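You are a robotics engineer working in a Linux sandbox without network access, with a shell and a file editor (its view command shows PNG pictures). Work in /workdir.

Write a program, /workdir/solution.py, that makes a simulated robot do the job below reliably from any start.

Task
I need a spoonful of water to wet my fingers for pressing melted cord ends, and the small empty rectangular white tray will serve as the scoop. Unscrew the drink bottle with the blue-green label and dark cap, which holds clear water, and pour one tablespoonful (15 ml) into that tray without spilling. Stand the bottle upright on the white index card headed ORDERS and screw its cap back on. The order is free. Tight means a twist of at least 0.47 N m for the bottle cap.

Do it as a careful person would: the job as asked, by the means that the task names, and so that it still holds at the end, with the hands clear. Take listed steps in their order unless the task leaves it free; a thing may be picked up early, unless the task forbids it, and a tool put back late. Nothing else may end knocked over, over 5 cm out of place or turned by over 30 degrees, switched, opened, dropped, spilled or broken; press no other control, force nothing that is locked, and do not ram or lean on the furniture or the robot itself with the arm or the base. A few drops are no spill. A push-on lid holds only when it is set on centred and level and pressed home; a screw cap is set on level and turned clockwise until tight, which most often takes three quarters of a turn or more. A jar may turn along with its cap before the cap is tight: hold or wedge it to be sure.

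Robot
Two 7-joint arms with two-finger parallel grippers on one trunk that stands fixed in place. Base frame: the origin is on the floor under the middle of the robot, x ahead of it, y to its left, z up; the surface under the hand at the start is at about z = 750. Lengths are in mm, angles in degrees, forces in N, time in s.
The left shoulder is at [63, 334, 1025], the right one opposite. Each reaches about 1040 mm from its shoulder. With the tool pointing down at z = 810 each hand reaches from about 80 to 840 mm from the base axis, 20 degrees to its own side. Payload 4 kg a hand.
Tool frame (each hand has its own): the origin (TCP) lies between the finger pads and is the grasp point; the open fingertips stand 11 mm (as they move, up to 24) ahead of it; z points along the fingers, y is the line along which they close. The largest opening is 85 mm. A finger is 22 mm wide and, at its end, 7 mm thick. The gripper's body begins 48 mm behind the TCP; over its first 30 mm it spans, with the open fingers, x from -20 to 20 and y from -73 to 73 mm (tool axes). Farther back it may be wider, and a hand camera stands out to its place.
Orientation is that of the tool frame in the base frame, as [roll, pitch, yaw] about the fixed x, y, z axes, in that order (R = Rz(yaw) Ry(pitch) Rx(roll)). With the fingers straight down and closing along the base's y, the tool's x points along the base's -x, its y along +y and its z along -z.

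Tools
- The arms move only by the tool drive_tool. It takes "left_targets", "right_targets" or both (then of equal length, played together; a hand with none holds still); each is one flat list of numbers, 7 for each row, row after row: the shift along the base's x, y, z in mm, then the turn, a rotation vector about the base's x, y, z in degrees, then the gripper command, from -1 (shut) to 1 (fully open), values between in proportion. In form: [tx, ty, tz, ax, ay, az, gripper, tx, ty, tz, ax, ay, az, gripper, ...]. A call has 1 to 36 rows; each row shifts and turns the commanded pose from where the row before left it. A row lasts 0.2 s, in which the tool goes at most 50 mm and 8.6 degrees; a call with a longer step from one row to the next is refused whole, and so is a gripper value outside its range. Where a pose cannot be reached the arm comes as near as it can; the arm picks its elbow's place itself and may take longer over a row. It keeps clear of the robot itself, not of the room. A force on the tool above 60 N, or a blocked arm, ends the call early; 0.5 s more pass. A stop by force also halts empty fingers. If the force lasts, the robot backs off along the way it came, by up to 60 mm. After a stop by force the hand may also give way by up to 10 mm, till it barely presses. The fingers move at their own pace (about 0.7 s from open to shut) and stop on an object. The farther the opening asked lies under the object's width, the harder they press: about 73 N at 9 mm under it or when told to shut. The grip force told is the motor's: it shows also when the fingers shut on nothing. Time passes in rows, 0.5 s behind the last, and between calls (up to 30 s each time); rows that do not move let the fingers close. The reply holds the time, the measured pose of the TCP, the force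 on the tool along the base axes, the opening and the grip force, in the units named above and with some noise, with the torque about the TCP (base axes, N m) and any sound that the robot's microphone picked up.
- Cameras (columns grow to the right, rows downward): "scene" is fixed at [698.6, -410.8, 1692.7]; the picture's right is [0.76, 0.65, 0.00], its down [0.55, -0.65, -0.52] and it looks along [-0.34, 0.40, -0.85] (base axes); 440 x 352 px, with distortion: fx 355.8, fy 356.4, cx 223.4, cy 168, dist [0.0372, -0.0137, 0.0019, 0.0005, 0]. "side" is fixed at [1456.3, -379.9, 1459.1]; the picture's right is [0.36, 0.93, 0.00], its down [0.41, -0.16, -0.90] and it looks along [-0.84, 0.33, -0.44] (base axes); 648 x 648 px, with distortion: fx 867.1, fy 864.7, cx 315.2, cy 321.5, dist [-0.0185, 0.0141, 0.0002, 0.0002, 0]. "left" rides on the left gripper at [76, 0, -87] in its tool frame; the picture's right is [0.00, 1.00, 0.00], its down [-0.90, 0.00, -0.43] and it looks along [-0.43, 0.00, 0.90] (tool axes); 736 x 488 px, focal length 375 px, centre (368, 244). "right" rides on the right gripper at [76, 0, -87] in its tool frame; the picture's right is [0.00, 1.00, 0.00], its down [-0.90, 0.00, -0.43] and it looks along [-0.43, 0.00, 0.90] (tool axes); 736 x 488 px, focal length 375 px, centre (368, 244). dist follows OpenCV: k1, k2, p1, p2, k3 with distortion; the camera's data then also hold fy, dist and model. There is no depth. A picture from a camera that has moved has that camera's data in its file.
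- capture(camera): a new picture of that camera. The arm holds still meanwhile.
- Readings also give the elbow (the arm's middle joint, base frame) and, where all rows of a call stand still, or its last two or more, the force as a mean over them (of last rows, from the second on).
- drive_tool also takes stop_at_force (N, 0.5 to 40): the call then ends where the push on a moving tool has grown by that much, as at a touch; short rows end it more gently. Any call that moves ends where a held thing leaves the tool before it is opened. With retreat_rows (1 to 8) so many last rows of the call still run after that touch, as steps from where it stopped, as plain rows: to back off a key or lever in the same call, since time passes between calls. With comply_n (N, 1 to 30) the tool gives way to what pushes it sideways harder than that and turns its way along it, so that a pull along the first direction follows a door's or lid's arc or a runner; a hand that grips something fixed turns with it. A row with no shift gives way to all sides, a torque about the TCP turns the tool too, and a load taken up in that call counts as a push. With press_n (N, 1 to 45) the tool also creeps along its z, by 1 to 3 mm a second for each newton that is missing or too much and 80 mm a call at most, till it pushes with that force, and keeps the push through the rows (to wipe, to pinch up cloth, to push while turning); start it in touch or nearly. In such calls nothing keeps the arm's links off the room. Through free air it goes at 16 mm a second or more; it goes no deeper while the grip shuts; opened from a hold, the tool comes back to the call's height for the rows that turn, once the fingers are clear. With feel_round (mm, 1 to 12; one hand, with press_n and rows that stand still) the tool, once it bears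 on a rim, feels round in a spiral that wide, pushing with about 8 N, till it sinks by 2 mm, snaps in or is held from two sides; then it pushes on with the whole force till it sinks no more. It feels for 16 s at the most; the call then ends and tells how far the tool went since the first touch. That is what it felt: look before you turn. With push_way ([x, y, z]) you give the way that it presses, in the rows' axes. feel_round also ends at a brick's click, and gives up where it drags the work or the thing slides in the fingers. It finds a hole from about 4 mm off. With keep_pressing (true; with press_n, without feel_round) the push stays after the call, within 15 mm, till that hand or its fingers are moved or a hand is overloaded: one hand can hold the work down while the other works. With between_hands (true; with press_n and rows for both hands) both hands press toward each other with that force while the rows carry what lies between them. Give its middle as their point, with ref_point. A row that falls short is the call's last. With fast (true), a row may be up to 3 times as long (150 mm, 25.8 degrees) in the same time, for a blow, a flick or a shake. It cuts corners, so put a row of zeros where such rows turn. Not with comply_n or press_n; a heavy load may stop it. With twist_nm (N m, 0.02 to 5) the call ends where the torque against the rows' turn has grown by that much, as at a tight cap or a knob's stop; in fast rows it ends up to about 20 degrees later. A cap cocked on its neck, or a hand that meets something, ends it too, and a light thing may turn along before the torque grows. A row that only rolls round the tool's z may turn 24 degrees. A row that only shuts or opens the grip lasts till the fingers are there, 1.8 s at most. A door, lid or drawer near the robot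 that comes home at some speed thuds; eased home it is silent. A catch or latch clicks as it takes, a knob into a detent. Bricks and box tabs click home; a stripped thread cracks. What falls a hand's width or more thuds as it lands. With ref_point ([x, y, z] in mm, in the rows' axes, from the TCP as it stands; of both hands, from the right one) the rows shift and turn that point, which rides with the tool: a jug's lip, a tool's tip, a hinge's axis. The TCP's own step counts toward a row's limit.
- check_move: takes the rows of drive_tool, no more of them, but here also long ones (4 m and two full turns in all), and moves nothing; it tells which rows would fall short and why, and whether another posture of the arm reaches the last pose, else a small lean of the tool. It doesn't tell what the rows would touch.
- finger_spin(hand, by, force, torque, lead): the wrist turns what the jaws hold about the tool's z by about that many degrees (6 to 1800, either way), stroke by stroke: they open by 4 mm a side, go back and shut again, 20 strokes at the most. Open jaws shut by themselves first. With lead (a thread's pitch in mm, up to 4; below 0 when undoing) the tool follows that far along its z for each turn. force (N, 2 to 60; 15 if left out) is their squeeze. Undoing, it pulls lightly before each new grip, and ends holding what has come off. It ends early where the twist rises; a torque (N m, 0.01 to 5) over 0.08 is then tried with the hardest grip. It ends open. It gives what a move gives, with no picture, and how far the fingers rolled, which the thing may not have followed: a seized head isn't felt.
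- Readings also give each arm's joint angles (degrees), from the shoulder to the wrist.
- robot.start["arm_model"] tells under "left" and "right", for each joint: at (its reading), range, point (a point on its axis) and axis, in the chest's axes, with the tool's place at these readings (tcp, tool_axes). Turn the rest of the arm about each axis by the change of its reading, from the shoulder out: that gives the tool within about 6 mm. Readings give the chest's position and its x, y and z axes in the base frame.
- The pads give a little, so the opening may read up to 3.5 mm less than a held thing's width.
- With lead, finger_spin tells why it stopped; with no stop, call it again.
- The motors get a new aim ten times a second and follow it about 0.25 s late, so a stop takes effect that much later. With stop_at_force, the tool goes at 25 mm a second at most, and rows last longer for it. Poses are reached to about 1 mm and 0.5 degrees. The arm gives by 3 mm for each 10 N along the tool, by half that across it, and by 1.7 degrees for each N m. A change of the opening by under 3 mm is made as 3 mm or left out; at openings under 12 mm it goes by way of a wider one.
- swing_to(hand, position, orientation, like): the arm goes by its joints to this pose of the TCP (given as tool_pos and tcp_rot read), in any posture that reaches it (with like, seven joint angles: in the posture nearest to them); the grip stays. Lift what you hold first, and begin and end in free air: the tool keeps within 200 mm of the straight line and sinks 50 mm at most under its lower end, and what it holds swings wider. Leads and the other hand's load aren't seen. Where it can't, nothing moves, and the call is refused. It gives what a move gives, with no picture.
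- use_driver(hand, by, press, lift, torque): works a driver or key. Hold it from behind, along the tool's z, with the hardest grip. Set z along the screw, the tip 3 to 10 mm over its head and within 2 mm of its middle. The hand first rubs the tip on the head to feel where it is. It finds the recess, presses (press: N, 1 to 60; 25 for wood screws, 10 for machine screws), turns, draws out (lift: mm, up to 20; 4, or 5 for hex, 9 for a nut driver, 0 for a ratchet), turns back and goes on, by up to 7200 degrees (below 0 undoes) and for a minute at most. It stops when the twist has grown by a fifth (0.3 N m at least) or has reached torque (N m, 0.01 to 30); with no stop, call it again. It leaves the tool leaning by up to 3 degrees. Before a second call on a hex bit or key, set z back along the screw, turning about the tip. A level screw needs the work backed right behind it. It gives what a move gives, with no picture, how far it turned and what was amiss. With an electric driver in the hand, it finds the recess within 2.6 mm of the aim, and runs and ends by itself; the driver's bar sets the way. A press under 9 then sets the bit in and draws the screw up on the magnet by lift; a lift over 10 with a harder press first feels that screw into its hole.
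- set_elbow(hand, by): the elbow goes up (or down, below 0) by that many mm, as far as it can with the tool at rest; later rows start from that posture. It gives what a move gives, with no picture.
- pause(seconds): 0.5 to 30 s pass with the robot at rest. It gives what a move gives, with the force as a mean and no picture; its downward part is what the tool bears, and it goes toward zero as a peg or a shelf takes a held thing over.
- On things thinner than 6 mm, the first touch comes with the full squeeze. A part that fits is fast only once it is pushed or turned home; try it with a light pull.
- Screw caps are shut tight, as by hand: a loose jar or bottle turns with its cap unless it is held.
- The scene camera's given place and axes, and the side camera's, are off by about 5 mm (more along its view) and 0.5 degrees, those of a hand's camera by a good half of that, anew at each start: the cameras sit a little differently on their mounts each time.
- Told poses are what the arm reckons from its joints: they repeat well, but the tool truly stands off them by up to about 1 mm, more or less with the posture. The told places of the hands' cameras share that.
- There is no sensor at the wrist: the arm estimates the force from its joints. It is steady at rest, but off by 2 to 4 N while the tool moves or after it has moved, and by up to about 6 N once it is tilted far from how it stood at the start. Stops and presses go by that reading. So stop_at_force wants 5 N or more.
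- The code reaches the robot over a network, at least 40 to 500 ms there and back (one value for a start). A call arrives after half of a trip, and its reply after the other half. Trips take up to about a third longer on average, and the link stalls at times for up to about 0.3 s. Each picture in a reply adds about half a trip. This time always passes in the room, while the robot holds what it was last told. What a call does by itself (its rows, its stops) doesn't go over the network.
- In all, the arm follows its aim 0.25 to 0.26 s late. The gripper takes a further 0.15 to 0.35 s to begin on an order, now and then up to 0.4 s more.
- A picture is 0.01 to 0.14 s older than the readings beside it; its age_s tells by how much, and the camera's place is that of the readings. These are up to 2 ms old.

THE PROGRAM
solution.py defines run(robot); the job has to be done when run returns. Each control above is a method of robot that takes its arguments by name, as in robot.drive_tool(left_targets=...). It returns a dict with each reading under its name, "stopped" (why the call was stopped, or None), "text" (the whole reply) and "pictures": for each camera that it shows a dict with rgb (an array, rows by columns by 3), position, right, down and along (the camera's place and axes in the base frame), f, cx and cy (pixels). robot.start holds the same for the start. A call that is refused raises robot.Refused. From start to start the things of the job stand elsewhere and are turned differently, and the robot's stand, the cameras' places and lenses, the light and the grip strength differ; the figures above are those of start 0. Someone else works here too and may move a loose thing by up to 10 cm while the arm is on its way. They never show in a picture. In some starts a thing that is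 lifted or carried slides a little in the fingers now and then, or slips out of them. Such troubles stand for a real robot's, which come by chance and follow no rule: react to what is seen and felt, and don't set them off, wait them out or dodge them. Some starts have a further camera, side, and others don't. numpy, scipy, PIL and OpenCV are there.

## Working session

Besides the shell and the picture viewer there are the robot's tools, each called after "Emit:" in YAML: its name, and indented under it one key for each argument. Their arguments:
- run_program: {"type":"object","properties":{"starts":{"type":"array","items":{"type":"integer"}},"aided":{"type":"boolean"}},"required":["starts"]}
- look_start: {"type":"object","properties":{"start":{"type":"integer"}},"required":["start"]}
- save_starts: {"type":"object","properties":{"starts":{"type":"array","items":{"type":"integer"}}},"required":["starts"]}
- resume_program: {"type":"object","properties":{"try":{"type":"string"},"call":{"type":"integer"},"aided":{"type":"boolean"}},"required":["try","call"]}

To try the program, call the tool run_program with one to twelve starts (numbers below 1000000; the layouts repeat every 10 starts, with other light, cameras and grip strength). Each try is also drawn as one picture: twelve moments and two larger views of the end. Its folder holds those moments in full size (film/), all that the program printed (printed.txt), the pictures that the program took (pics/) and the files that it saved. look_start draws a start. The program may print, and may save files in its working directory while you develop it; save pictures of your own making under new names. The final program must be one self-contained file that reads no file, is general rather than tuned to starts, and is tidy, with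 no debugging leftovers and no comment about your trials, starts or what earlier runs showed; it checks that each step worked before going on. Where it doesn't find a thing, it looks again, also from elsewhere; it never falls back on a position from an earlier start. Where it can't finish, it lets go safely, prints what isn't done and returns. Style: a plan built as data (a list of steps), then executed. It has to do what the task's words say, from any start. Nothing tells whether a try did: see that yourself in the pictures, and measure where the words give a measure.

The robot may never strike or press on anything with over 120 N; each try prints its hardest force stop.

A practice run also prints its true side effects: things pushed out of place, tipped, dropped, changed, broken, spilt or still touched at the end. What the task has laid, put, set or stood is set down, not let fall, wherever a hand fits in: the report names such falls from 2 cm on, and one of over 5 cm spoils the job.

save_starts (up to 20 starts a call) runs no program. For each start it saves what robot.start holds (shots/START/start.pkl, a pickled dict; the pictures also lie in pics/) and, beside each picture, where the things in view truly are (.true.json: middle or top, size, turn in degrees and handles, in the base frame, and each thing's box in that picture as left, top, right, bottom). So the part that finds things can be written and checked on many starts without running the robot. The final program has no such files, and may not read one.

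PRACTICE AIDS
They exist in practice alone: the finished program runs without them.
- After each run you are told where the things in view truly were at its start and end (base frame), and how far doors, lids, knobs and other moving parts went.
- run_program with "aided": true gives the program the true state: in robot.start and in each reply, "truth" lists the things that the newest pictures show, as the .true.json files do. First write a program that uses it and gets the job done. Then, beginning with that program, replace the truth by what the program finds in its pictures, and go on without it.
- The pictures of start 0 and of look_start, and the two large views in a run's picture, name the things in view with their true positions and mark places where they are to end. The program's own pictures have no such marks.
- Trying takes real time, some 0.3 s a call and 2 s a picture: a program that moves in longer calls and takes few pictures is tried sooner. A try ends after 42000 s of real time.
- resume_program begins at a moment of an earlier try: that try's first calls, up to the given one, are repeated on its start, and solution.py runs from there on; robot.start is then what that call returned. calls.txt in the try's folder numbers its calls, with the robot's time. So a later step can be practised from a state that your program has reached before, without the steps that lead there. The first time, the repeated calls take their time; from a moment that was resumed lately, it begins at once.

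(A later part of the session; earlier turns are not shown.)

```bash
cd /workdir && sed -n 76,225p src/50_job.py; cat src/45_flow.py
```

```text
            return find_card(view.covered_by(placed(BOTTLE_BODY, self.bottle)))

        self.card = self.locate("left", "card", find, self.card)

    def locate_bottle(self, hand):
        self.bottle = self.locate(hand, "bottle", lambda view: find_cap(view, self.bottle, CAP_TOP, 160), self.bottle, CAP_TOP)

    def locate_neck(self):
        grip = self.azimuth, self.hands.read("left", "width")
        self.bottle = self.locate("right", "neck", lambda view: find_neck(view, self.bottle, *grip), self.bottle, CAP_TOP)

    def locate_cap(self):
        self.cap = self.locate("right", "cap", lambda view: find_cap(view, self.cap, CAP_HEIGHT, 300), self.cap, CAP_HEIGHT)

    def bottle_is_still_there(self, hand):
        place = check_cap(self.hands.look(hand), self.bottle, CAP_TOP)
        if place is not None:
            self.bottle = place
        return place is not None

    def room_at(self, spots):
        """How far each spot lies from the tray and the clutter."""
        things = np.vstack([placed(evenly(TRAY_SHAPE, 5), self.tray)[:, :2], self.tray[:2], self.clutter])
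        return spatial.distance.cdist(spots, things).min(axis=1)

    def room_from_bottle(self, spot):
        """How far the right hand, down at a spot of the table, stays from the bottle and the left hand."""
        down = from_above(spot, CAP_PICK_HEIGHT, self.hands.arms["right"].facing(spot))
        others = np.vstack([hand_balls(self.hands.pose("left")), bottle_balls(at_height(self.bottle, 0), UP)])
        return room_between(hand_balls(down), others)

    def free_spot(self, spots, near, room, litter):
        """Of the spots, the nearest one that has so much room; flat litter may lie somewhat nearer."""
        spots = np.array(spots)[:, :2]
        rooms = np.minimum(self.room_at(spots), 25 + spatial.distance.cdist(spots, litter).min(axis=1, initial=room))
        return spots[np.argmin(np.linalg.norm(spots - near, axis=1) - 10 * np.minimum(rooms, room))]

    def lift_for(self, spot):
        """How high the bottle is carried to a spot: low, so that it stays on its foot if it slips out."""
        is_free = self.room_at(np.linspace(self.bottle, spot, 40)).min() > BOTTLE_RADIUS + 15
        return LOW_LIFT if is_free else LOW_LIFT + TRAY_HEIGHT

    def rise(self, hand):
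        """Go straight up to the height for travel. The aim is taken afresh there, as a push may have shifted it."""
        hands = self.hands
        for _ in range(4):
            position, axes = hands.aim[hand]
            if position[2] > TABLE + TRAVEL_HEIGHT - 15:
                return
            high = at_height(position, TRAVEL_HEIGHT), axes
            hands.follow(hand, hands.line(hand, high, 30) + [high])
            hands.aim[hand] = hands.pose(hand)
        raise Failed(f"the {hand} hand cannot rise")

    def park(self, hand):
        self.rise(hand)
        self.hands.travel(hand, PARKED[hand])

    # -- holding the bottle

    def swing_behind_bottle(self):
        self.hands.swing("left", side_grip(self.bottle, self.azimuth, STAND_OFF, SWING_RISE), self.posture)

    def take_bottle(self):
        hands = self.hands
        self.park("left")
        for _ in range(4):
            self.locate_bottle("right")
            self.azimuth, self.posture = plan_grip(hands.arms["left"], self.bottle, posts(self.clutter, CLUTTER_HEIGHT))
            self.label_errors.clear()
            self.swing_behind_bottle()
            if self.bottle_is_still_there("right") and self.close_in() and self.bottle_is_still_there("right"):
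                return
            self.leave_bottle()
        raise Failed("the left hand got no hold of the bottle")

    def close_in(self):
        """Take the bottle from the side, guided by the left camera, which also gauges the water
        from several distances. Its error along the way is learnt while the cap still shows the true place.
        Tells whether the bottle stayed in its place and is held."""
        hands, way, water = self.hands, heading(self.azimuth)[:2], {}
        self.grip = side_grip(self.bottle, self.azimuth)
        for back in (*GAUGE_BACKS, LAST_LOOK_BACK):
            hands.go("left", side_grip(self.bottle, self.azimuth, back), 25)
            view = hands.look("left")
            label = find_label(view)
            if label is not None:
                error = self.label_errors.setdefault(back, np.clip((label[:2] - self.bottle) @ way, -8, 8))
                last, self.bottle = self.bottle, label[:2] - error * way
                if np.linalg.norm(self.bottle - last) > 15:
                    return False
                water[back] = water_in_bottle(view, label)
        if not water:
            return False
        self.water = np.array([water.get(back) for back in GAUGE_BACKS], float)
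        for back in (LAST_LOOK_BACK, 0):
            hands.go("left", side_grip(self.bottle, self.azimuth, back), 12)
            hands.trim("left", side_grip(self.bottle, self.azimuth, back))
        return self.squeeze()

    def squeeze(self, force=HOLD_FORCES[0]):
        """Close the left hand no farther than that force needs, since the bottle is thin."""
        hands = self.hands
        for self.hold in range(self.hold, len(HOLD_OPENINGS)):
            hands.grip("left", 68)
            hands.grip("left", HOLD_OPENINGS[self.hold])
            if hands.read("left", "gripper_force") > force:
                break
        self.grip = hands.pose("left")
        return self.holds_bottle()

    def holds_bottle(self):
        return self.hands.read("left", "gripper_force") > 8 and self.hands.read("left", "width") > self.hands.opening["left"] + 1

    def back_out(self):
        hands = self.hands
        hands.grip("left", OPEN)
        behind = (at_height(self.bottle, 0) - hands.aim["left"][0]) @ heading(self.azimuth)
        hands.shift("left", -heading(self.azimuth) * max(STAND_OFF - behind, 0), 20)
        self.grip = None

    def leave_bottle(self):
        self.back_out()
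        position, axes = self.hands.aim["left"]
        self.hands.go("left", (at_height(position, GRIP_HEIGHT + SWING_RISE), axes))

    def set_down(self):
        """Lower the bottle onto the table, let it settle upright and grip it afresh.
        If it has slipped out, it is sought under the hand. An arm that has got into an awkward posture is swung back."""
        hands = self.hands
        if self.holds_bottle():
            hands.go("left", (self.grip[0] + 14 * UP, self.grip[1]), 10)
            hands.lower("left", 28)
        else:
            self.bottle = hands.pose("left")[0][:2]
        for _ in range(4):
            self.back_out()
            if hands.arms["left"].ease(hands.read("left", "joint angles")) < 10:
                self.leave_bottle()
                self.swing_behind_bottle()
            if self.close_in():
                return
        raise Failed("the left hand did not get hold of the bottle again")

    def bring_within_reach(self):
        """Move the bottle, if need be, to a free spot where either hand can reach its cap from above."""
        hands = self.hands
        spots = [spot for spot in table_grid((380, -120), (560, 130), 10).reshape(-1, 3)
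                 if all(arm.stretch(spot) < FULL_STRETCH - 25 for arm in hands.arms.values())]
        for _ in range(4):
# ---------------------------------------------------------------- dosing

SPOONFUL, SHORT_BY, OVER_BY, BRIM_FULL = 15.0, 1.0, 4.0, 215.0
REST_TILT, ML_TO_WET_FLOOR = 84.5, 16.3


def known_median(values, otherwise):
    known = values[np.isfinite(values)]
    return np.median(known) if len(known) else otherwise


class Flow:
    """Reckons what the sips have given. A sip's yield grows steeply with its tilt past an onset.
    The water in the bottle tells the onset roughly, each grip shifts it a little, and each
    measurement narrows the belief in it."""

    STEEPNESS, DEGREES_PER_ML = 0.6, 0.035

    def __init__(self, in_bottle):
        offsets = np.arange(-5, 5, 0.02)
        self.onsets = 89.9 - 0.047 * (in_bottle - 189) + offsets
        self.belief_by_gauge = (1 + (offsets / 0.25) ** 2) ** -1.5
        self.belief = self.for_any_grip(self.belief_by_gauge)
        self.totals = np.zeros(len(offsets))
        self.gauged = self.seen = 0.0

    @staticmethod
    def for_any_grip(weights):
        return ndimage.gaussian_filter1d(weights, 10)

    @property
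    def poured(self):
        return max(self.totals[np.argmax(self.belief)], self.seen)

    def tilt_for(self, amount, k):
        return self.onsets[k] + self.DEGREES_PER_ML * self.totals[k] + self.STEEPNESS * np.log(amount)

    def next_tilt(self):
        """The tilt of the next sip, or None when it is time to gauge the bottle. Whatever the puddle
        seems to show, the sips stay a little short of what the gauge alone says is missing."""
        best, expected = np.argmax(self.belief), np.argmax(self.belief_by_gauge)
        missing = SPOONFUL - self.poured
        allowed = self.gauged + 0.9 * (SPOONFUL - self.gauged) - self.totals[expected]
        if min(missing, allowed) < 0.8:
            return None
        amount = min(missing, max(0.6 * missing, 2.5), 1.5 + self.totals[best], 4.0)
        return min(self.tilt_for(amount, best), self.tilt_for(allowed, expected))

    def agreement(self, amount, doubt):
        return (1 + ((self.totals - amount) / (2 * doubt)) ** 2) ** -2.5

    def sipped(self, tilt):
        self.totals += np.minimum(np.exp((tilt - self.tilt_for(1.0, slice(None))) / self.STEEPNESS), 40)

    def saw(self, share):
        """Take in the share of the tray's floor that has got wet since the last gauging."""
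        self.seen = max(self.seen, self.gauged + ML_TO_WET_FLOOR * share)
        self.belief = self.belief * self.agreement(self.seen, 0.4 + 0.06 * self.seen)

    def gauge(self, amount, steady):
        """Take in how much is missing from the bottle. It tells of the onset only if the grip was steady."""
        if steady:
            self.belief_by_gauge *= self.for_any_grip(self.agreement(amount, 0.5))
        self.belief = self.for_any_grip(self.belief_by_gauge)
        self.gauged = self.seen = self.totals[:] = max(amount, 0.0)
```

```bash
cd /workdir && cat dev/carry_exp.py dev/cap_exp.py dev/build.sh dev/logger.py dev/trace.py; cat tmp/card.py; ls runs | tail -30
```

```text
def _exp(self):
    H=self.hands
    def tr(tag):
        r=H.call('capture',camera='left'); T={t['name']:t for t in r['truth'] if 'centre' in t and t['centre'][0]<800}; P=H.pose('left')
        if 'sports drink bottle' not in T: return print(tag,'unseen')
        b=T['sports drink bottle']; c=T.get('index card',{'centre':[0,0,0],'tilt':0})
        print(tag,np.round((np.array(b['centre'])-P[0])@P[1]).astype(int),'T%d'%b['tilt'],'z%.1f'%(P[0][2]-TABLE) if tag=='low' else '','F%.0f'%H.read('left','wrist_force')[2] if tag=='low' else '','c%d/%d'%(c['centre'][2]-750,c['tilt']) if c['tilt'] else '')
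        return np.array(b['centre'][:2])
    self.park('right'); spots=[self.card[:2].copy(),self.card[:2]+[20,-135]]
    self.locate_bottle('left')
    for k in range(40):
        to=spots[k%2]; var='ABCD'[k//2%4] if k%2==0 else '-'
        f=H.arms['left'].facing(self.bottle); H.go('left',from_above(self.bottle,CAP_TOP+42,f),30,CAP_CLEAR_OPENING); H.go('left',from_above(self.bottle,CAP_GRIP_HEIGHT,f),10)
        H.grip('left',35); H.shift('left',12*UP,10); print('\n',k,var)
        try:
            H.go('left',from_above(to,CAP_GRIP_HEIGHT+12,H.arms['left'].facing(to)),25 if var=='A' else 12)
            if var=='D': H.go('left',from_above(to,CAP_GRIP_HEIGHT+2,H.arms['left'].facing(to)),4)
            else: H.lower('left',26)
            if var=='C': H.shift('left',-2*UP,3)
            if var!='-': tr('low')
        except Failed as e: print('SLIP'); tr('slip')
        if var in 'BC': H.grip('left',46); tr('ajar')
        H.grip('left',CAP_CLEAR_OPENING)
        if var!='-': tr('open')
        H.shift('left',45*UP,15); b=tr('up')
        if b is None or np.linalg.norm(b-to)>8: H.call('pause',seconds=2); b=tr('later')
        self.bottle=to if b is None else b
PLAN[:]=PLAN[:1]+[('exp',_exp,Job.survey)]

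def _exp(self):
    H=self.hands
    for k in range(5):
        self.way=None; self.watch_tray(); print('cap',cap_in_hand(H.look('right'),H.pose('right')))
        self.locate("right", "neck", lambda view: find_neck(view, self.bottle, self.azimuth, H.read("left", "width")),self.bottle, CAP_TOP)
    for k in range(4):
        self.pour=self.watch_tray(); g=H.look('left'); ok=self.tip(H.line("left", self.pour.pose(0, 0), 10)) and self.tip([self.pour.pose(0,s) for s in 0.5*np.sin(np.linspace(0,2*np.pi,60))**2])
        print('side carry',ok,slid_in_fingers(g,H.look('left'))); self.stand_bottle()
PLAN[4]=('exp',_exp,Job.unscrew)
#!/bin/bash
cd /workdir; cat src/[1-5]*.py "$@" > solution.py; python3 -c "import runpy; runpy.run_path('solution.py')"

import pickle as _pk, builtins as _bi, traceback as _tb
_LOG=[]; _TAG=['']; _OUT=[]
def mark(t): _TAG[0]=t
def print(*a):
    _OUT.append(' '.join(str(x) for x in a))
class _Proxy:
    def __init__(s,r): s._r=r; s.start=r.start; s.Refused=r.Refused; s.n=0; s.last=r.start; s.calls=[]
    def __getattr__(s,name):
        f=getattr(s._r,name)
        def g(**k):
            s.n+=1
            out=f(**k)
            if 'left_tool_pos' in out: s.last=out
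            s.calls.append((s.n,name,k,{a:b for a,b in out.items() if a!='pictures'}))
            if name=='capture':
                c=k['camera']; p=dict(out['pictures'][c]); p.update(tag=_TAG[0],n=s.n,cam=c,read={a:b for a,b in s.last.items() if a not in('pictures','text','arm_model')}); _LOG.append(p)
            return out
        return g
_run=run
def run(robot):
    p=_Proxy(robot)
    for c in ('left','right'):
        if c in robot.start['pictures']:
            q=dict(robot.start['pictures'][c]); q.update(tag='start',n=0,cam=c,read={a:b for a,b in robot.start.items() if a not in('pictures','text')}); _LOG.append(q)
    try: _run(p)
    except Exception: print(_tb.format_exc()[-900:]); _bi.print('EXC',_tb.format_exc()[-200:])
    finally:
        for q in _LOG: q['rgb']=cv2.imencode('.png',np.ascontiguousarray(q['rgb']))[1]
        for k in range(0,len(_LOG),30): _pk.dump(_LOG[k:k+30],open('log%03d.pkl'%k,'wb'))
        _pk.dump(p.calls,open('calls.pkl','wb')); open('out.txt','w').write('\n'.join(_OUT)+'\n')
def _tagged(name,f):
    def g(self,*a,**k):
        up=_TAG[0]; mark(name); r=f(self,*a,**k); H=self.hands; mark(up)
        if name in _TRACE: print('%s t=%.0f -> %s | bottle %s L %.1f/%.0f R %.1f/%.0f'%(name,H.state['t'],r if isinstance(r,(bool,np.bool_)) else '',None if self.bottle is None else np.round(self.bottle,1),H.read('left','width'),H.read('left','gripper_force'),H.read('right','width'),H.read('right','gripper_force')))
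        return r
    return g
_TRACE=['close_in','squeeze','seat_cap','pick_up_cap','reach_for_cap','watch_tray','carry','pour_round']
for _n in _TRACE: setattr(Job,_n,_tagged(_n,getattr(Job,_n)))
_TRACE+=[s.__name__ for _,s,_ in PLAN]
_W={s:_tagged(s.__name__,s) for _,s,_ in PLAN}; _W[None]=None
PLAN[:]=[(n,_W[s],_W[d]) for n,s,d in PLAN]
_spin=Hands.spin
def _spin2(self,hand,**k):
    r=_spin(self,hand,**k); t=self.state['text']; print('spin',k['by'],r,'|',' '.join(t[t.find('fingers rolled'):].split()[2:5]),'z',self.pose(hand)[0][2]-TABLE); return r
Hands.spin=_spin2

_slid=slid_in_fingers
def slid_in_fingers(before,now):
    def pattern(view):
        grey = view.log.mean(axis=-1)
        return np.clip(cv2.GaussianBlur(grey, (0, 0), 1.5) - cv2.GaussianBlur(grey, (0, 0), 5), -0.1, 0.1)
    old, new, reach, o = pattern(before), pattern(now), 35, []
    for top in (200, 330):
        fit = cv2.matchTemplate(new[top - reach:top + 115 + reach, 290:450], old[top:top + 115, 300:440], cv2.TM_CCOEFF_NORMED)
        o.append('%d/%.2f'%(np.argmax(fit.max(axis=1)) - reach,fit.max()))
    r=_slid(before,now); print('  slid',r,*o); return r
_saw,_gauge,_sipped=Flow.saw,Flow.gauge,Flow.sipped
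def _saw2(self,share): _saw(self,share); print('  saw %.2f seen %.1f poured %.1f'%(share,self.seen,self.poured))
def _gauge2(self,a,st): p=self.poured; _gauge(self,a,st); print('GAUGE %.1f (reckoned %.1f) steady %s onset off %.2f'%(a,p,st,self.onsets[np.argmax(self.belief)]-self.onsets[250]))
def _sipped2(self,t): _sipped(self,t); print('  sip %.2f exp %.1f'%(t,self.totals[np.argmax(self.belief)]))
Flow.saw,Flow.gauge,Flow.sipped=_saw2,_gauge2,_sipped2
_ci=Job.close_in
def _ci2(self): r=_ci(self); print('water',np.round(self.water,1) if self.water is not None else None); return r
Job.close_in=_ci2
_cih=cap_in_hand
def cap_in_hand(v,p):
    r=_cih(v,p); print('  cap in hand',r and (np.round(r[0],1),round(r[1],1))); return r
import pickle,numpy as np,sys
for run in sys.argv[1:]:
    C=pickle.load(open('/workdir/runs/%s/calls.pkl'%run,'rb')); print(run)
    n0=max(n for n,name,k,o in C if name=='finger_spin'); on=False; last=None
    for n,name,k,o in C:
        if n<=n0 or name=='capture': continue
        if 'right_targets' in k or k.get('hand')=='right': continue
        if 38<o['left_width']<44: on=True
        if not on: continue
        T={t['name']:t for t in o.get('truth',[]) if 'centre' in t and t['centre'][0]<800}
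        f=lambda t:'' if not t else '%s t%s y%.0f'%([int(x) for x in t['centre']],t.get('tilt'),t.get('yaw'))
        print(n,'%.1f'%o['t'],o['left_tool_pos'],o['left_width'],round(o['left_gripper_force']),np.round(o['left_wrist_force']).astype(int),'B',f(T.get('sports drink bottle')),'C',f(T.get('index card')),(o.get('stopped') or '')[:70])
017_start108
017_start109
018_start110
018_start111
018_start112
018_start113
018_start114
018_start115
018_start116
018_start117
019_start120
019_start121
019_start122
019_start123
019_start124
019_start125
019_start126
019_start127
019_start128
019_start129
020_start101
020_start102
020_start111
020_start113
020_start120
020_start121
020_start124
020_start125
020_start126
020_start93
```

```bash
cd /workdir && python3 tmp/card.py 020_start111 020_start93 020_start120 020_start121 020_start102 020_start113 | cut -c1-190
```

```text
020_start111
147 417.8 [527.4, 49.4, 961.4] 40.3 33 [ 1  0 -1] B [524, 50, 852] t0 y-65 C [452, 343, 751] t0 y-115 
148 419.3 [528.2, 49.4, 972.9] 40.3 34 [ 1  0 -3] B [525, 50, 864] t0 y-65 C [452, 343, 751] t0 y-115 
149 427.3 [454.0, 343.3, 973.9] 40.9 39 [ 0 -2  2] B [457, 341, 853] t1 y-34 C [432, 417, 751] t0 y-130 
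150 428.9 [453.9, 343.1, 973.8] 40.9 38 [-1 -2 -1] B [457, 341, 853] t1 y-34 C [432, 417, 751] t0 y-131 stopped in row 4 (left hand): the force on the tool changed by as much
151 431.0 [454.2, 343.1, 973.7] 62.4 0 [0 1 0] B [455, 365, 854] t6 y-34 C [429, 428, 751] t0 y-140 
152 433.2 [453.8, 343.1, 1050.2] 62.4 0 [0 0 0] B [458, 374, 853] t2 y-35 C [429, 428, 752] t2 y-140 
153 434.4 [450.7, 343.0, 1072.9] 62.4 0 [ 0 -1  0] B [458, 374, 853] t2 y-35 C [429, 428, 752] t2 y-140 
155 436.7 [414.1, 342.4, 1072.9] 62.4 0 [ 0  0 -1] B [458, 374, 853] t2 y-35 C [429, 428, 752] t2 y-140 
157 439.4 [462.8, 371.5, 998.4] 62.4 0 [0 0 0] B [458, 374, 853] t2 y-35 C [429, 428, 752] t2 y-140 
159 442.4 [461.4, 372.1, 960.6] 62.4 0 [-1  0  0] B [458, 374, 853] t2 y-35 C [429, 428, 752] t2 y-140 
160 445.1 [461.6, 371.9, 961.0] 40.9 34 [-1 -1  0] B [458, 374, 853] t2 y-35 C [429, 428, 752] t2 y-140 
161 446.5 [462.1, 372.3, 973.0] 40.9 34 [ 0  0 -3] B [458, 375, 865] t2 y-35 C [429, 428, 751] t0 y-140 
162 449.2 [430.0, 429.8, 972.7] 40.9 34 [ 1  0 -3] B [426, 431, 865] t2 y-25 C [429, 428, 751] t0 y-140 
163 452.1 [430.2, 429.8, 962.8] 40.9 33 [ 0  0 -3] B [426, 431, 855] t2 y-25 C [429, 428, 751] t0 y-140 stopped in row 10 (left hand): the force on the tool changed by as muc
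164 454.1 [430.0, 429.7, 962.7] 62.4 0 [0 0 0] B [424, 433, 854] t0 y-25 C [429, 428, 751] t0 y-140 
165 456.3 [429.7, 430.2, 1049.9] 62.4 0 [0 0 0] B [424, 433, 854] t0 y-25 C [429, 428, 751] t0 y-140 
166 457.6 [426.2, 428.6, 1073.0] 62.4 0 [ 0  0 -2] B [424, 433, 854] t0 y-25 C [429, 428, 751] t0 y-140 
168 459.9 [391.1, 419.2, 1072.6] 62.4 0 [0 2 0] B [424, 433, 854] t0 y-25 C [429, 428, 751] t0 y-140 
171 463.5 [420.2, 429.3, 1130.3] 62.4 0 [-1  0 -1] B [424, 433, 854] t0 y-25 C [429, 428, 751] t0 y-140 
020_start93
324 663.7 [492.3, -23.1, 961.3] 40.6 34 [0 1 1] B [492, -22, 852] t0 y54 C [370, 280, 751] t0 y-89 
325 664.9 [492.0, -24.6, 973.2] 40.6 34 [ 1  1 -3] B [492, -23, 864] t1 y54 C [370, 280, 751] t0 y-89 
326 672.7 [369.1, 277.0, 972.8] 40.6 36 [ 0 -1 -2] B [368, 274, 854] t2 y84 C [326, 359, 753] t2 y-80 
327 673.9 [368.8, 279.2, 972.7] 40.6 36 [ 0  0 -1] B [367, 276, 854] t2 y84 C [325, 361, 754] t3 y-80 
328 675.2 [369.2, 278.7, 972.0] 40.6 37 [-2 -1  1] B [368, 276, 853] t2 y84 C [325, 361, 755] t5 y-80 stopped in row 4 (left hand): the force on the tool changed by as much
329 677.2 [369.1, 278.6, 972.0] 62.1 0 [-2 -1  1] B [367, 273, 852] t0 y84 C [325, 361, 755] t5 y-80 
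330 679.2 [368.3, 278.7, 1050.0] 62.1 0 [ 0  0 -1] B [367, 273, 852] t0 y84 C [325, 361, 755] t5 y-80 
331 680.2 [365.2, 279.7, 1072.9] 62.1 0 [ 0  0 -1] B [367, 273, 852] t0 y84 C [325, 361, 755] t5 y-80 
333 681.9 [329.6, 285.2, 1073.0] 62.1 0 [1 0 0] B [367, 273, 852] t0 y84 C [325, 361, 755] t5 y-80 
335 684.0 [367.4, 272.3, 998.3] 62.1 0 [-1  1  1] B [367, 273, 852] t0 y84 C [325, 361, 755] t5 y-80 
337 686.4 [366.8, 272.2, 960.5] 62.1 0 [-1  0  2] B [367, 273, 852] t0 y84 C [325, 361, 755] t5 y-80 
338 687.6 [367.0, 272.2, 960.8] 62.1 0 [-1  0  2] B [367, 273, 852] t0 y84 C [325, 361, 755] t5 y-80 
339 689.6 [367.0, 272.3, 960.9] 40.6 34 [-1  1  2] B [367, 272, 852] t0 y85 C [325, 361, 754] t4 y-80 
340 690.8 [367.0, 272.3, 972.8] 40.6 34 [ 0  0 -2] B [367, 273, 864] t0 y85 C [325, 362, 751] t0 y-80 
341 694.0 [322.9, 365.8, 972.7] 40.6 34 [ 1 -1 -2] B [323, 366, 864] t0 y103 C [325, 362, 751] t0 y-80 
342 696.4 [323.2, 365.6, 963.2] 40.6 34 [2 1 0] B [323, 366, 855] t0 y103 C [325, 362, 751] t0 y-80 stopped in row 9 (left hand): the force on the tool changed by as much
343 698.2 [323.2, 365.6, 963.2] 62.7 0 [1 1 1] B [323, 367, 854] t0 y103 C [325, 362, 751] t0 y-80 
344 700.2 [322.5, 365.9, 1049.9] 62.7 0 [0 1 0] B [323, 367, 854] t0 y103 C [325, 362, 751] t0 y-80 
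345 701.2 [318.9, 364.6, 1073.2] 62.7 0 [1 1 0] B [323, 367, 854] t0 y103 C [325, 362, 751] t0 y-80 
347 703.1 [283.5, 360.0, 1072.8] 62.7 0 [2 0 0] B [323, 367, 854] t0 y103 C [325, 362, 751] t0 y-80 
350 706.4 [420.4, 430.5, 1129.3] 62.7 0 [-1  1  0] B [323, 367, 854] t0 y103 C [325, 362, 751] t0 y-80 
020_start120
241 517.1 [526.9, -99.0, 961.3] 40.5 34 [-1  0  0] B [527, -99, 852] t0 y144 C [421, 361, 751] t0 y-162 
242 518.2 [527.1, -100.1, 973.1] 40.5 33 [-1  0 -2] B [526, -99, 864] t1 y143 C [421, 361, 751] t0 y-162 
243 526.0 [448.1, 243.1, 975.0] 40.5 32 [ 0 -3  7] B [450, 239, 853] t2 y178 C [421, 361, 751] t0 y-162 
244 530.4 [421.7, 358.8, 975.0] 40.5 32 [ 0 -3  5] B [424, 355, 853] t3 y-170 C [404, 418, 751] t0 y-160 
245 531.8 [421.5, 359.5, 974.9] 40.5 32 [ 0 -1  1] B [423, 356, 853] t2 y-170 C [403, 420, 751] t0 y-161 stopped in row 4 (left hand): the force on the tool changed by as much
246 533.6 [421.6, 359.3, 975.0] 62.4 0 [0 0 0] B [421, 339, 854] t5 y-170 C [403, 421, 751] t0 y-161 
247 535.6 [421.3, 359.7, 1049.9] 62.4 0 [-1  0  0] B [421, 331, 852] t0 y-170 C [403, 421, 751] t0 y-161 
248 536.5 [418.5, 360.8, 1073.3] 62.4 0 [-1  0  0] B [421, 331, 852] t0 y-170 C [403, 421, 751] t0 y-161 
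250 538.2 [381.2, 356.5, 1072.8] 62.4 0 [0 0 0] B [421, 331, 852] t0 y-170 C [403, 421, 751] t0 y-161 
252 540.4 [421.5, 330.2, 998.9] 62.4 0 [0 0 2] B [421, 331, 852] t0 y-170 C [403, 421, 751] t0 y-161 
254 542.8 [421.4, 329.9, 960.6] 62.4 0 [0 0 1] B [421, 331, 852] t0 y-170 C [403, 421, 751] t0 y-161 
255 544.6 [421.4, 330.1, 960.8] 40.7 33 [0 0 1] B [421, 330, 852] t0 y-170 C [403, 421, 751] t0 y-161 
256 545.8 [421.6, 329.7, 973.3] 40.7 34 [-2  0 -2] B [421, 330, 865] t0 y-170 C [403, 421, 751] t0 y-161 
257 548.9 [404.9, 423.0, 973.1] 40.7 33 [-1  0 -1] B [404, 423, 864] t0 y-155 C [403, 421, 751] t0 y-161 
258 551.6 [404.5, 422.8, 962.7] 40.7 34 [-1  1  0] B [404, 423, 854] t0 y-155 C [403, 421, 751] t0 y-161 stopped in row 11 (left hand): the force on the tool changed by as muc
259 553.5 [404.5, 422.8, 962.7] 62.4 0 [-1  1  1] B [404, 423, 854] t0 y-155 C [403, 421, 751] t0 y-161 
260 555.5 [404.8, 422.6, 1050.4] 62.9 0 [-2  0  0] B [404, 423, 854] t0 y-155 C [403, 421, 751] t0 y-161 
261 556.5 [399.7, 421.7, 1072.6] 62.4 0 [0 0 0] B [404, 423, 854] t0 y-155 C [403, 421, 751] t0 y-161 
263 558.2 [364.9, 412.4, 1072.4] 62.9 0 [-1  1  0] B [404, 423, 854] t0 y-155 C [403, 421, 751] t0 y-161 
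266 561.0 [419.7, 430.5, 1129.2] 62.9 0 [-1  0  0] B [404, 423, 854] t0 y-155 C [403, 421, 751] t0 y-161 
020_start121
181 416.3 [519.7, 47.3, 961.3] 40.3 43 [-1  0  0] B [519, 48, 852] t0 y-65 C [452, 343, 751] t0 y-115 
182 417.5 [519.6, 46.7, 973.7] 40.3 43 [ 1  0 -4] B [519, 47, 864] t0 y-65 C [452, 343, 751] t0 y-115 
183 425.3 [451.2, 342.4, 973.6] 40.3 43 [ 0 -2 -2] B [451, 342, 864] t0 y-31 C [452, 343, 751] t0 y-115 
184 427.9 [450.9, 342.5, 963.5] 40.3 43 [-1 -1 -2] B [450, 342, 854] t0 y-31 C [452, 343, 751] t0 y-115 stopped in row 10 (left hand): the force on the tool changed by as muc
185 429.8 [450.9, 342.5, 963.5] 62.3 0 [-1 -2 -1] B [451, 342, 854] t0 y-31 C [452, 343, 751] t0 y-115 
186 431.8 [451.2, 342.6, 1050.4] 62.3 0 [ 0  0 -2] B [451, 342, 854] t0 y-31 C [452, 343, 751] t0 y-115 
187 432.7 [447.5, 342.4, 1073.1] 62.3 0 [-1 -1  0] B [451, 342, 854] t0 y-31 C [452, 343, 751] t0 y-115 
189 434.4 [410.7, 341.2, 1072.4] 62.3 0 [-1 -2  0] B [451, 342, 854] t0 y-31 C [452, 343, 751] t0 y-115 
192 437.1 [419.9, 430.2, 1129.6] 62.3 0 [-2 -2 -1] B [451, 342, 854] t0 y-31 C [452, 343, 751] t0 y-115 
020_start102
178 491.5 [507.6, 53.8, 961.3] 40.8 32 [0 1 0] B [505, 56, 852] t0 y74 C [416, 293, 751] t0 y-145 
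179 493.0 [507.3, 54.6, 972.7] 40.8 31 [ 0  2 -3] B [505, 57, 864] t0 y73 C [416, 293, 751] t0 y-145 
180 500.2 [417.7, 292.5, 972.7] 40.8 32 [ 0 -1 -4] B [415, 293, 864] t0 y98 C [416, 293, 751] t0 y-145 
181 503.1 [418.2, 292.6, 963.6] 40.8 32 [ 2  1 -2] B [415, 293, 854] t0 y98 C [416, 293, 751] t0 y-145 stopped in row 10 (left hand): the force on the tool changed by as muc
182 505.5 [418.0, 292.7, 963.5] 62.8 0 [1 1 0] B [414, 292, 854] t0 y99 C [416, 293, 751] t0 y-145 
183 507.9 [417.5, 292.6, 1050.1] 62.8 0 [ 1  2 -2] B [414, 292, 854] t0 y99 C [416, 293, 751] t0 y-145 
184 509.2 [414.1, 292.3, 1073.3] 62.8 0 [ 1  2 -2] B [414, 292, 854] t0 y99 C [416, 293, 751] t0 y-145 
186 512.0 [377.8, 297.3, 1072.6] 62.8 0 [ 0  3 -1] B [414, 292, 854] t0 y99 C [416, 293, 751] t0 y-145 
189 516.5 [419.8, 430.6, 1129.5] 62.8 0 [ 1  0 -1] B [414, 292, 854] t0 y99 C [416, 293, 751] t0 y-145 
020_start113
278 580.0 [494.2, -16.7, 960.4] 40.7 27 [-2  0 -1] B [493, -17, 852] t0 y54 C [370, 280, 751] t0 y-89 
279 581.2 [493.6, -17.3, 973.0] 40.7 26 [ 0  2 -3] B [493, -18, 864] t0 y54 C [370, 280, 751] t0 y-89 
280 589.0 [369.5, 279.2, 973.1] 40.7 26 [ 1  0 -2] B [369, 280, 864] t0 y84 C [370, 280, 751] t0 y-89 
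281 590.1 [369.6, 279.1, 973.1] 40.7 26 [ 1  0 -2] B [369, 279, 864] t0 y84 C [370, 280, 751] t0 y-89 
282 592.8 [369.2, 279.4, 963.4] 40.7 26 [1 1 0] B [369, 280, 854] t0 y84 C [370, 280, 751] t0 y-89 stopped in row 10 (left hand): the force on the tool changed by as muc
283 594.5 [369.1, 279.4, 963.3] 61.5 0 [1 1 0] B [369, 280, 854] t0 y84 C [370, 280, 751] t0 y-89 
284 596.5 [369.2, 279.5, 1050.1] 61.5 0 [ 0  1 -2] B [369, 280, 854] t0 y84 C [370, 280, 751] t0 y-89 
285 597.5 [365.3, 280.0, 1072.8] 61.5 0 [ 0  2 -1] B [369, 280, 854] t0 y84 C [370, 280, 751] t0 y-89 
287 599.2 [329.2, 286.0, 1072.1] 61.5 0 [1 1 0] B [369, 280, 854] t0 y84 C [370, 280, 751] t0 y-89 
290 602.6 [419.9, 430.6, 1129.5] 61.5 0 [-1  1 -1] B [369, 280, 854] t0 y84 C [370, 280, 751] t0 y-89 
```

```bash
cd /workdir && sed -n 1,290p src/20_see.py
```

```text
# ---------------------------------------------------------------- seeing

UNIT_CIRCLE = circle(1, 0, 72)
BOTTLE_BODY = np.vstack([circle(BOTTLE_RADIUS + 2, 0), circle(BOTTLE_RADIUS + 2, 165), circle(CAP_RADIUS + 2, CAP_TOP)])
TRAY_SHAPE = rounded_box(TRAY_SIZE, TRAY_CORNER, TRAY_HEIGHT)
TRAY_BODY = np.vstack([TRAY_SHAPE, rounded_box(np.subtract(TRAY_SIZE, 6), TRAY_CORNER, 0)])
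CARD_SHAPE = rounded_box(CARD_SIZE, 0.5, 1.0)
COLLAR_SHAPE = circle(COLLAR_RADIUS, COLLAR_HEIGHT, 72)


class View:
    """A picture of a hand camera, kept as log colours. error is the camera's mounting error:
    a shift and a rotation vector in its own axes."""

    def __init__(self, picture, error=np.zeros(6)):
        told = np.array([picture["right"], picture["down"], picture["along"]], float)
        self.told = np.array(picture["position"], float), Rotation.from_matrix(told).as_matrix()
        self.focal = picture["f"]
        self.centre = np.array([picture["cx"], picture["cy"]], float) - 0.5
        self.rgb = np.asarray(picture["rgb"], np.float32)
        self.log = np.log(cv2.GaussianBlur(self.rgb, (0, 0), 0.7) + 8)
        self.size = np.array(self.rgb.shape[1::-1])
        self.cover = np.zeros(self.rgb.shape[:2], np.uint8)
        self.correct(error)

    def covered_by(self, points):
        """Mark what lies behind a convex thing as hidden."""
        corners = np.clip(self.project(points), -3000, 3000).astype(np.int32)
        cv2.fillConvexPoly(self.cover, cv2.convexHull(corners), 1)
        return self

    def uncovered(self, pixels):
        return self.sample(pixels, self.cover) == 0

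    def correct(self, error):
        self.origin = self.told[0] + error[:3] @ self.told[1]
        self.axes = turn(error[3:]) @ self.told[1]

    def on_plane(self, pixels, z):
        rays = np.concatenate([(pixels - self.centre) / self.focal, np.ones_like(pixels[..., :1])], -1) @ self.axes
        return self.origin + rays * (z - self.origin[2]) / rays[..., 2:]

    def unhidden(self, pixels):
        """In the picture, uncovered, and clear of the hand's own open fingers."""
        across = abs(pixels[..., 0] - self.centre[0])
        fingers = (pixels[..., 1] > 285) & (across > 105) & (across < 185 + 1.6 * (pixels[..., 1] - 285))
        return self.shows(pixels) & self.uncovered(pixels) & ~fingers

    def project(self, points):
        local = (points - self.origin) @ self.axes.T
        return self.centre + self.focal * local[..., :2] / np.maximum(local[..., 2:], 1.0)

    def shows(self, pixels, margin=2):
        return np.all((pixels >= margin) & (pixels < self.size - margin), axis=-1)

    def sample(self, pixels, image=None):
        image = self.log if image is None else image
        grid = np.asarray(pixels, np.float32).reshape(len(pixels), -1, 2)
        values = cv2.remap(image, grid, None, cv2.INTER_LINEAR, borderMode=cv2.BORDER_REPLICATE)
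        return values.reshape(np.shape(pixels)[:-1] + image.shape[2:])

    def outline(self, points, count=96):
        """Evenly spaced pixels round the silhouette of a convex thing, and outward normals."""
        hull = cv2.convexHull(self.project(points).astype(np.float32))[:, 0].astype(float)
        sides = np.roll(hull, -1, axis=0) - hull
        lengths = np.linalg.norm(sides, axis=1)
        ends = np.cumsum(lengths)
        along = (np.arange(count) + 0.5) / count * ends[-1]
        k = np.searchsorted(ends, along)
        tangents = sides[k] / lengths[k, None]
        pixels = hull[k] + tangents * (along - ends[k] + lengths[k])[:, None]
        return pixels, np.column_stack([tangents[:, 1], -tangents[:, 0]])


def table_grid(low, high, step):
    xs, ys = np.arange(low[0], high[0], step), np.arange(low[1], high[1], step)
    return np.stack(np.meshgrid(xs, ys, [TABLE], indexing="ij"), axis=-1)[:, :, 0]


def grain_matches(first, second):
    """Pixels of two views that show the same spots of the table top."""
    step, half, search = 1.5, 18, 14
    grid = table_grid((220, -450), (720, 600), step)
    maps, seen = [], True
    for view in (first, second):
        pixels = view.project(grid)
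        grey = view.sample(pixels).mean(axis=-1)
        maps.append(np.clip(grey - cv2.GaussianBlur(grey, (0, 0), 3), -0.12, 0.12))
        seen = seen & view.unhidden(pixels) & (np.linalg.norm(grid - view.origin, axis=-1) < 660)
    wide = half + search
    seen = ndimage.minimum_filter(seen, 2 * half + 1)
    here, there = [], []
    for i in range(wide, grid.shape[0] - wide, 24):
        for j in range(wide, grid.shape[1] - wide, 24):
            if not seen[i, j]:
                continue
            fit = cv2.matchTemplate(maps[1][i - wide:i + wide + 1, j - wide:j + wide + 1],
                                    maps[0][i - half:i + half + 1, j - half:j + half + 1], cv2.TM_CCOEFF_NORMED)
            a, b = np.unravel_index(np.argmax(fit), fit.shape)
            rest = fit.copy()
            rest[max(a - 3, 0):a + 4, max(b - 3, 0):b + 4] = -1
            if min(a, b) == 0 or max(a, b) == 2 * search or fit[a, b] < max(0.3, rest.max() + 0.06):
                continue
            fine = [(v[0] - v[2]) / (2 * (v[0] - 2 * v[1] + v[2])) for v in (fit[a - 1:a + 2, b], fit[a, b - 1:b + 2])]
            here.append(grid[i, j])
            there.append(grid[i, j] + step * np.array([a - search + fine[0], b - search + fine[1], 0]))
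    return first.project(np.reshape(here, (-1, 3))), second.project(np.reshape(there, (-1, 3)))


def mounting_errors(views):
    """Each hand camera's mounting error, such that all (hand, view) agree on the table's grain.
    The views are left corrected."""
    pairs = [(a, b, *grain_matches(a, b)) for k, (_, a) in enumerate(views) for _, b in views[:k]]
    spread = np.tile([3, 3, 3, 0.4, 0.4, 0.4], 2)

    def apply(values):
        errors = {"left": values[:6], "right": values[6:]}
        for hand, view in views:
            view.correct(errors[hand])
        return errors

    def misses(values):
        apply(values)
        gaps = [(a.on_plane(p, TABLE) - b.on_plane(q, TABLE))[:, :2].ravel() for a, b, p, q in pairs]
        return np.concatenate(gaps + [0.5 * values / spread])

    values = np.zeros(12)
    for scale in (3.0, 0.7):
        values = optimize.least_squares(misses, values, loss="cauchy", f_scale=scale, x_scale=spread).x
    return apply(values)


def whiteness(log):
    return log[..., 2]


def blueness(log):
    return log[..., 2] - log[..., 0]


def greenness(log):
    return log[..., 1] - log[..., 0]


def tealness(log):
    return np.minimum(greenness(log), blueness(log))


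def water_marks(log):
    """Water is bluer than wood behind it, and darker than white things."""
    return np.stack([blueness(log), -0.5 * log[..., 0]], axis=-1)


def steps_across(view, pixels, normals, quality, reach):
    """How much quality falls along the normals, at offsets from the pixels up to reach; and the offsets."""
    offsets = np.arange(-reach - 1.5, reach + 1.6, 0.5)
    profile = quality(view.sample(pixels[:, None] + normals[:, None] * offsets[:, None]))
    return profile[:, :-6] - profile[:, 6:], offsets[3:-3]


def fit_outline(view, shape, place, quality, reaches, step_needed):
    """Move place till the shape's silhouette lies on edges where quality falls outward.
    Returns the place and the share of the uncovered silhouette that has such an edge."""
    place = np.array(place, float)
    for reach in reaches:
        pixels, normals = view.outline(placed(shape, place))
        steps, offsets = steps_across(view, pixels, normals, quality, reach)
        best = np.argmax(steps * (1 - 0.3 * (offsets / reach) ** 2), axis=1)
        height = steps[np.arange(len(best)), best]
        peak = np.clip(steps - 0.6 * height[:, None], 0, None) * (abs(offsets - offsets[best, None]) <= 2)
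        gaps = (peak @ offsets) / (peak.sum(axis=1) + 1e-9)
        usable = (height > step_needed) & view.shows(pixels) & view.uncovered(pixels)
        if usable.sum() < 20:
            return place, 0.0
        extent = (view.project(placed(shape, place)) @ normals.T).max(axis=0)
        slopes = np.column_stack([(view.project(placed(shape, place + 0.2 * e)) @ normals.T).max(axis=0)
                                  - extent for e in np.eye(len(place))]) / 0.2
        if len(place) > 2:
            swung = placed(shape, place + [0, 0, 0.2])
            slopes[:, 2] = np.sum((view.outline(swung)[0] - pixels) * normals, axis=1) / 0.2
            slopes[:, 2] *= abs(slopes[:, 2]) < 4
        change = np.zeros(len(place))
        for scale in (reach, reach / 2, reach / 4, 0.7):
            weight = usable / np.sqrt(1 + ((gaps - slopes @ change) / scale) ** 2)
            change = np.linalg.lstsq(slopes * weight[:, None], gaps * weight, rcond=1e-3)[0]
        place += change
    return place, np.sum(usable & (abs(gaps - slopes @ change) < 1.5)) / max(view.uncovered(pixels).sum(), 45)


def print_share(view, place):
    """The share of a white thing's face that is covered with dark print."""
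    face = table_grid((-46, -28), (47, 29), 1.0) - UP * TABLE
    bright = view.sample(view.project(placed(face, place))).mean(axis=-1)
    return float(np.mean(ndimage.grey_closing(bright, size=7) - bright > 0.16))


def fit_tray(view, guess):
    place, support = fit_outline(view, TRAY_BODY, guess, whiteness, (7, 5, 3, 3), 0.1)
    return place, support * (print_share(view, place) < 0.03)


def fit_card(view, guess):
    place, support = fit_outline(view, CARD_SHAPE, guess, whiteness, (7, 5, 3, 3), 0.1)
    return place, support * (print_share(view, place) > 0.03)


def polish(cost, guess, steps):
    return optimize.minimize(cost, guess, method="Nelder-Mead",
                             options=dict(initial_simplex=np.vstack([guess, guess + np.diag(steps)]), xatol=0.05))


def fit_ridge(view, ring, place, reach, flank):
    """Move place till a level ring of points lies on a light line, darker at flank mm to either side.
    Returns the place and the share of the ring that has such a line."""
    outward = np.cross(np.roll(ring, -1, axis=0) - np.roll(ring, 1, axis=0), UP)
    outward /= np.linalg.norm(outward, axis=1)[:, None]
    band = ring + np.array([-flank, -0.2 * flank, 0.2 * flank, flank])[:, None, None] * outward

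    def contrasts(trial):
        inner, near, far, outer = whiteness(view.sample(view.project(placed(band, trial))))
        return (near + far) / 2 - np.array([inner, outer])

    def cost(trial):
        return -np.tanh(contrasts(trial) / 0.2).mean()

    shifts = np.arange(-reach, reach + 0.1, 1.0)
    steps = np.eye(len(place))
    place = min((place + a * steps[0] + b * steps[1] for a in shifts for b in shifts), key=cost)
    place = polish(cost, place, np.ones(len(place))).x
    found = contrasts(place)
    return place, float(np.mean((found.max(axis=0) > 0.15) & (found.min(axis=0) > -0.03)))


def find_neck(view, guess, grip_azimuth, grip_width):
    """The place of the open bottle, by the light collar that the grip squeezes oval, or None."""
    oval = COLLAR_SHAPE * [1, grip_width / (2 * BOTTLE_RADIUS - 1), 1] @ turn(UP * grip_azimuth).T
    place, support = fit_ridge(view, oval, guess, 20, 2.8)
    return place if support > 0.6 else None


def check_tray(view, guess):
    """The place of the tray, if it is about where it was, or None."""
    place = fit_outline(view, TRAY_BODY, guess, whiteness, (7, 5, 3, 3), 0.1)[0]
    steps = steps_across(view, *view.outline(placed(TRAY_BODY, place)), whiteness, 3)[0]
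    return place if np.mean(steps.max(axis=1) > 0.12) > 0.62 and np.linalg.norm(place - guess) < 7 else None


def fit_arc(view, arc, values, marks, reaches):
    """Adjust values till the points arc(values) lie on an edge across which any of the marks rises downward
    in the picture. Returns the values and the share of the points that have such an edge."""
    values = np.array(values, float)
    for reach in reaches:
        pixels = view.project(arc(values))
        normals = np.gradient(pixels, axis=0) @ [[0, 1], [-1, 0]]
        normals *= np.sign(normals[:, 1].sum()) / np.linalg.norm(normals, axis=1)[:, None]
        offsets = np.arange(-reach - 1, reach + 1.1, 0.25)
        profile = marks(view.sample(pixels[:, None] + normals[:, None] * offsets[:, None]))
        steps = ndimage.uniform_filter1d(profile[:, 8:] - profile[:, :-8], 3, axis=0).clip(0).sum(axis=-1)
        offsets, height = offsets[4:-4], steps.max(axis=1)
        peak = np.clip(steps - 0.6 * height[:, None], 0, None) * (abs(offsets - offsets[steps.argmax(axis=1), None]) <= 2)
        gaps = (peak @ offsets) / (peak.sum(axis=1) + 1e-9)
        usable = height > 0.05
        slopes = np.column_stack([np.sum((view.project(arc(values + e)) - pixels) * normals, axis=1)
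                                  for e in np.eye(len(values))])
        change = np.zeros(len(values))
        for scale in (reach, reach / 2, reach / 4, 0.4, 0.4):
            weight = usable / np.sqrt(1 + ((gaps - slopes @ change) / scale) ** 2)
            change = np.linalg.lstsq(slopes * weight[:, None], gaps * weight, rcond=1e-3)[0]
        values += change
    return values, float(np.mean(usable & (abs(gaps - slopes @ change) < 0.8)))


def far_side(view, place, span):
    """Directions from a round thing's middle to the part of it that lies away from the camera."""
    away = azimuth_of(at_height(place, 0) - view.origin)
    return np.array([heading(away + angle) for angle in np.arange(-span, span + 1, 2.0)])


def find_label(view):
    """The middle of the lower edge of the label, in a view of the standing bottle's side, or None."""
    patches = ndimage.label(tealness(view.log) > 0.5)[0]
    rows, columns = np.nonzero(patches == 1 + np.argmax(np.bincount(patches.ravel(), minlength=2)[1:]))
    if len(rows) < 300:
        return None
    lowest = np.array([columns[rows >= rows.max() - 2].mean(), rows.max()])
    nearest = view.on_plane(lowest, TABLE + LABEL_FOOT)
    middle = nearest + LABEL_RADIUS * far_side(view, nearest, 0)[0]
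    for free, span, reaches in ((2, 60, (10, 4)), (3, 78, (3, 2, 2))):
        rim = middle - LABEL_RADIUS * far_side(view, middle, span)
        shift, support = fit_arc(view, lambda by: rim + by @ np.eye(3)[:free], np.zeros(free),
```

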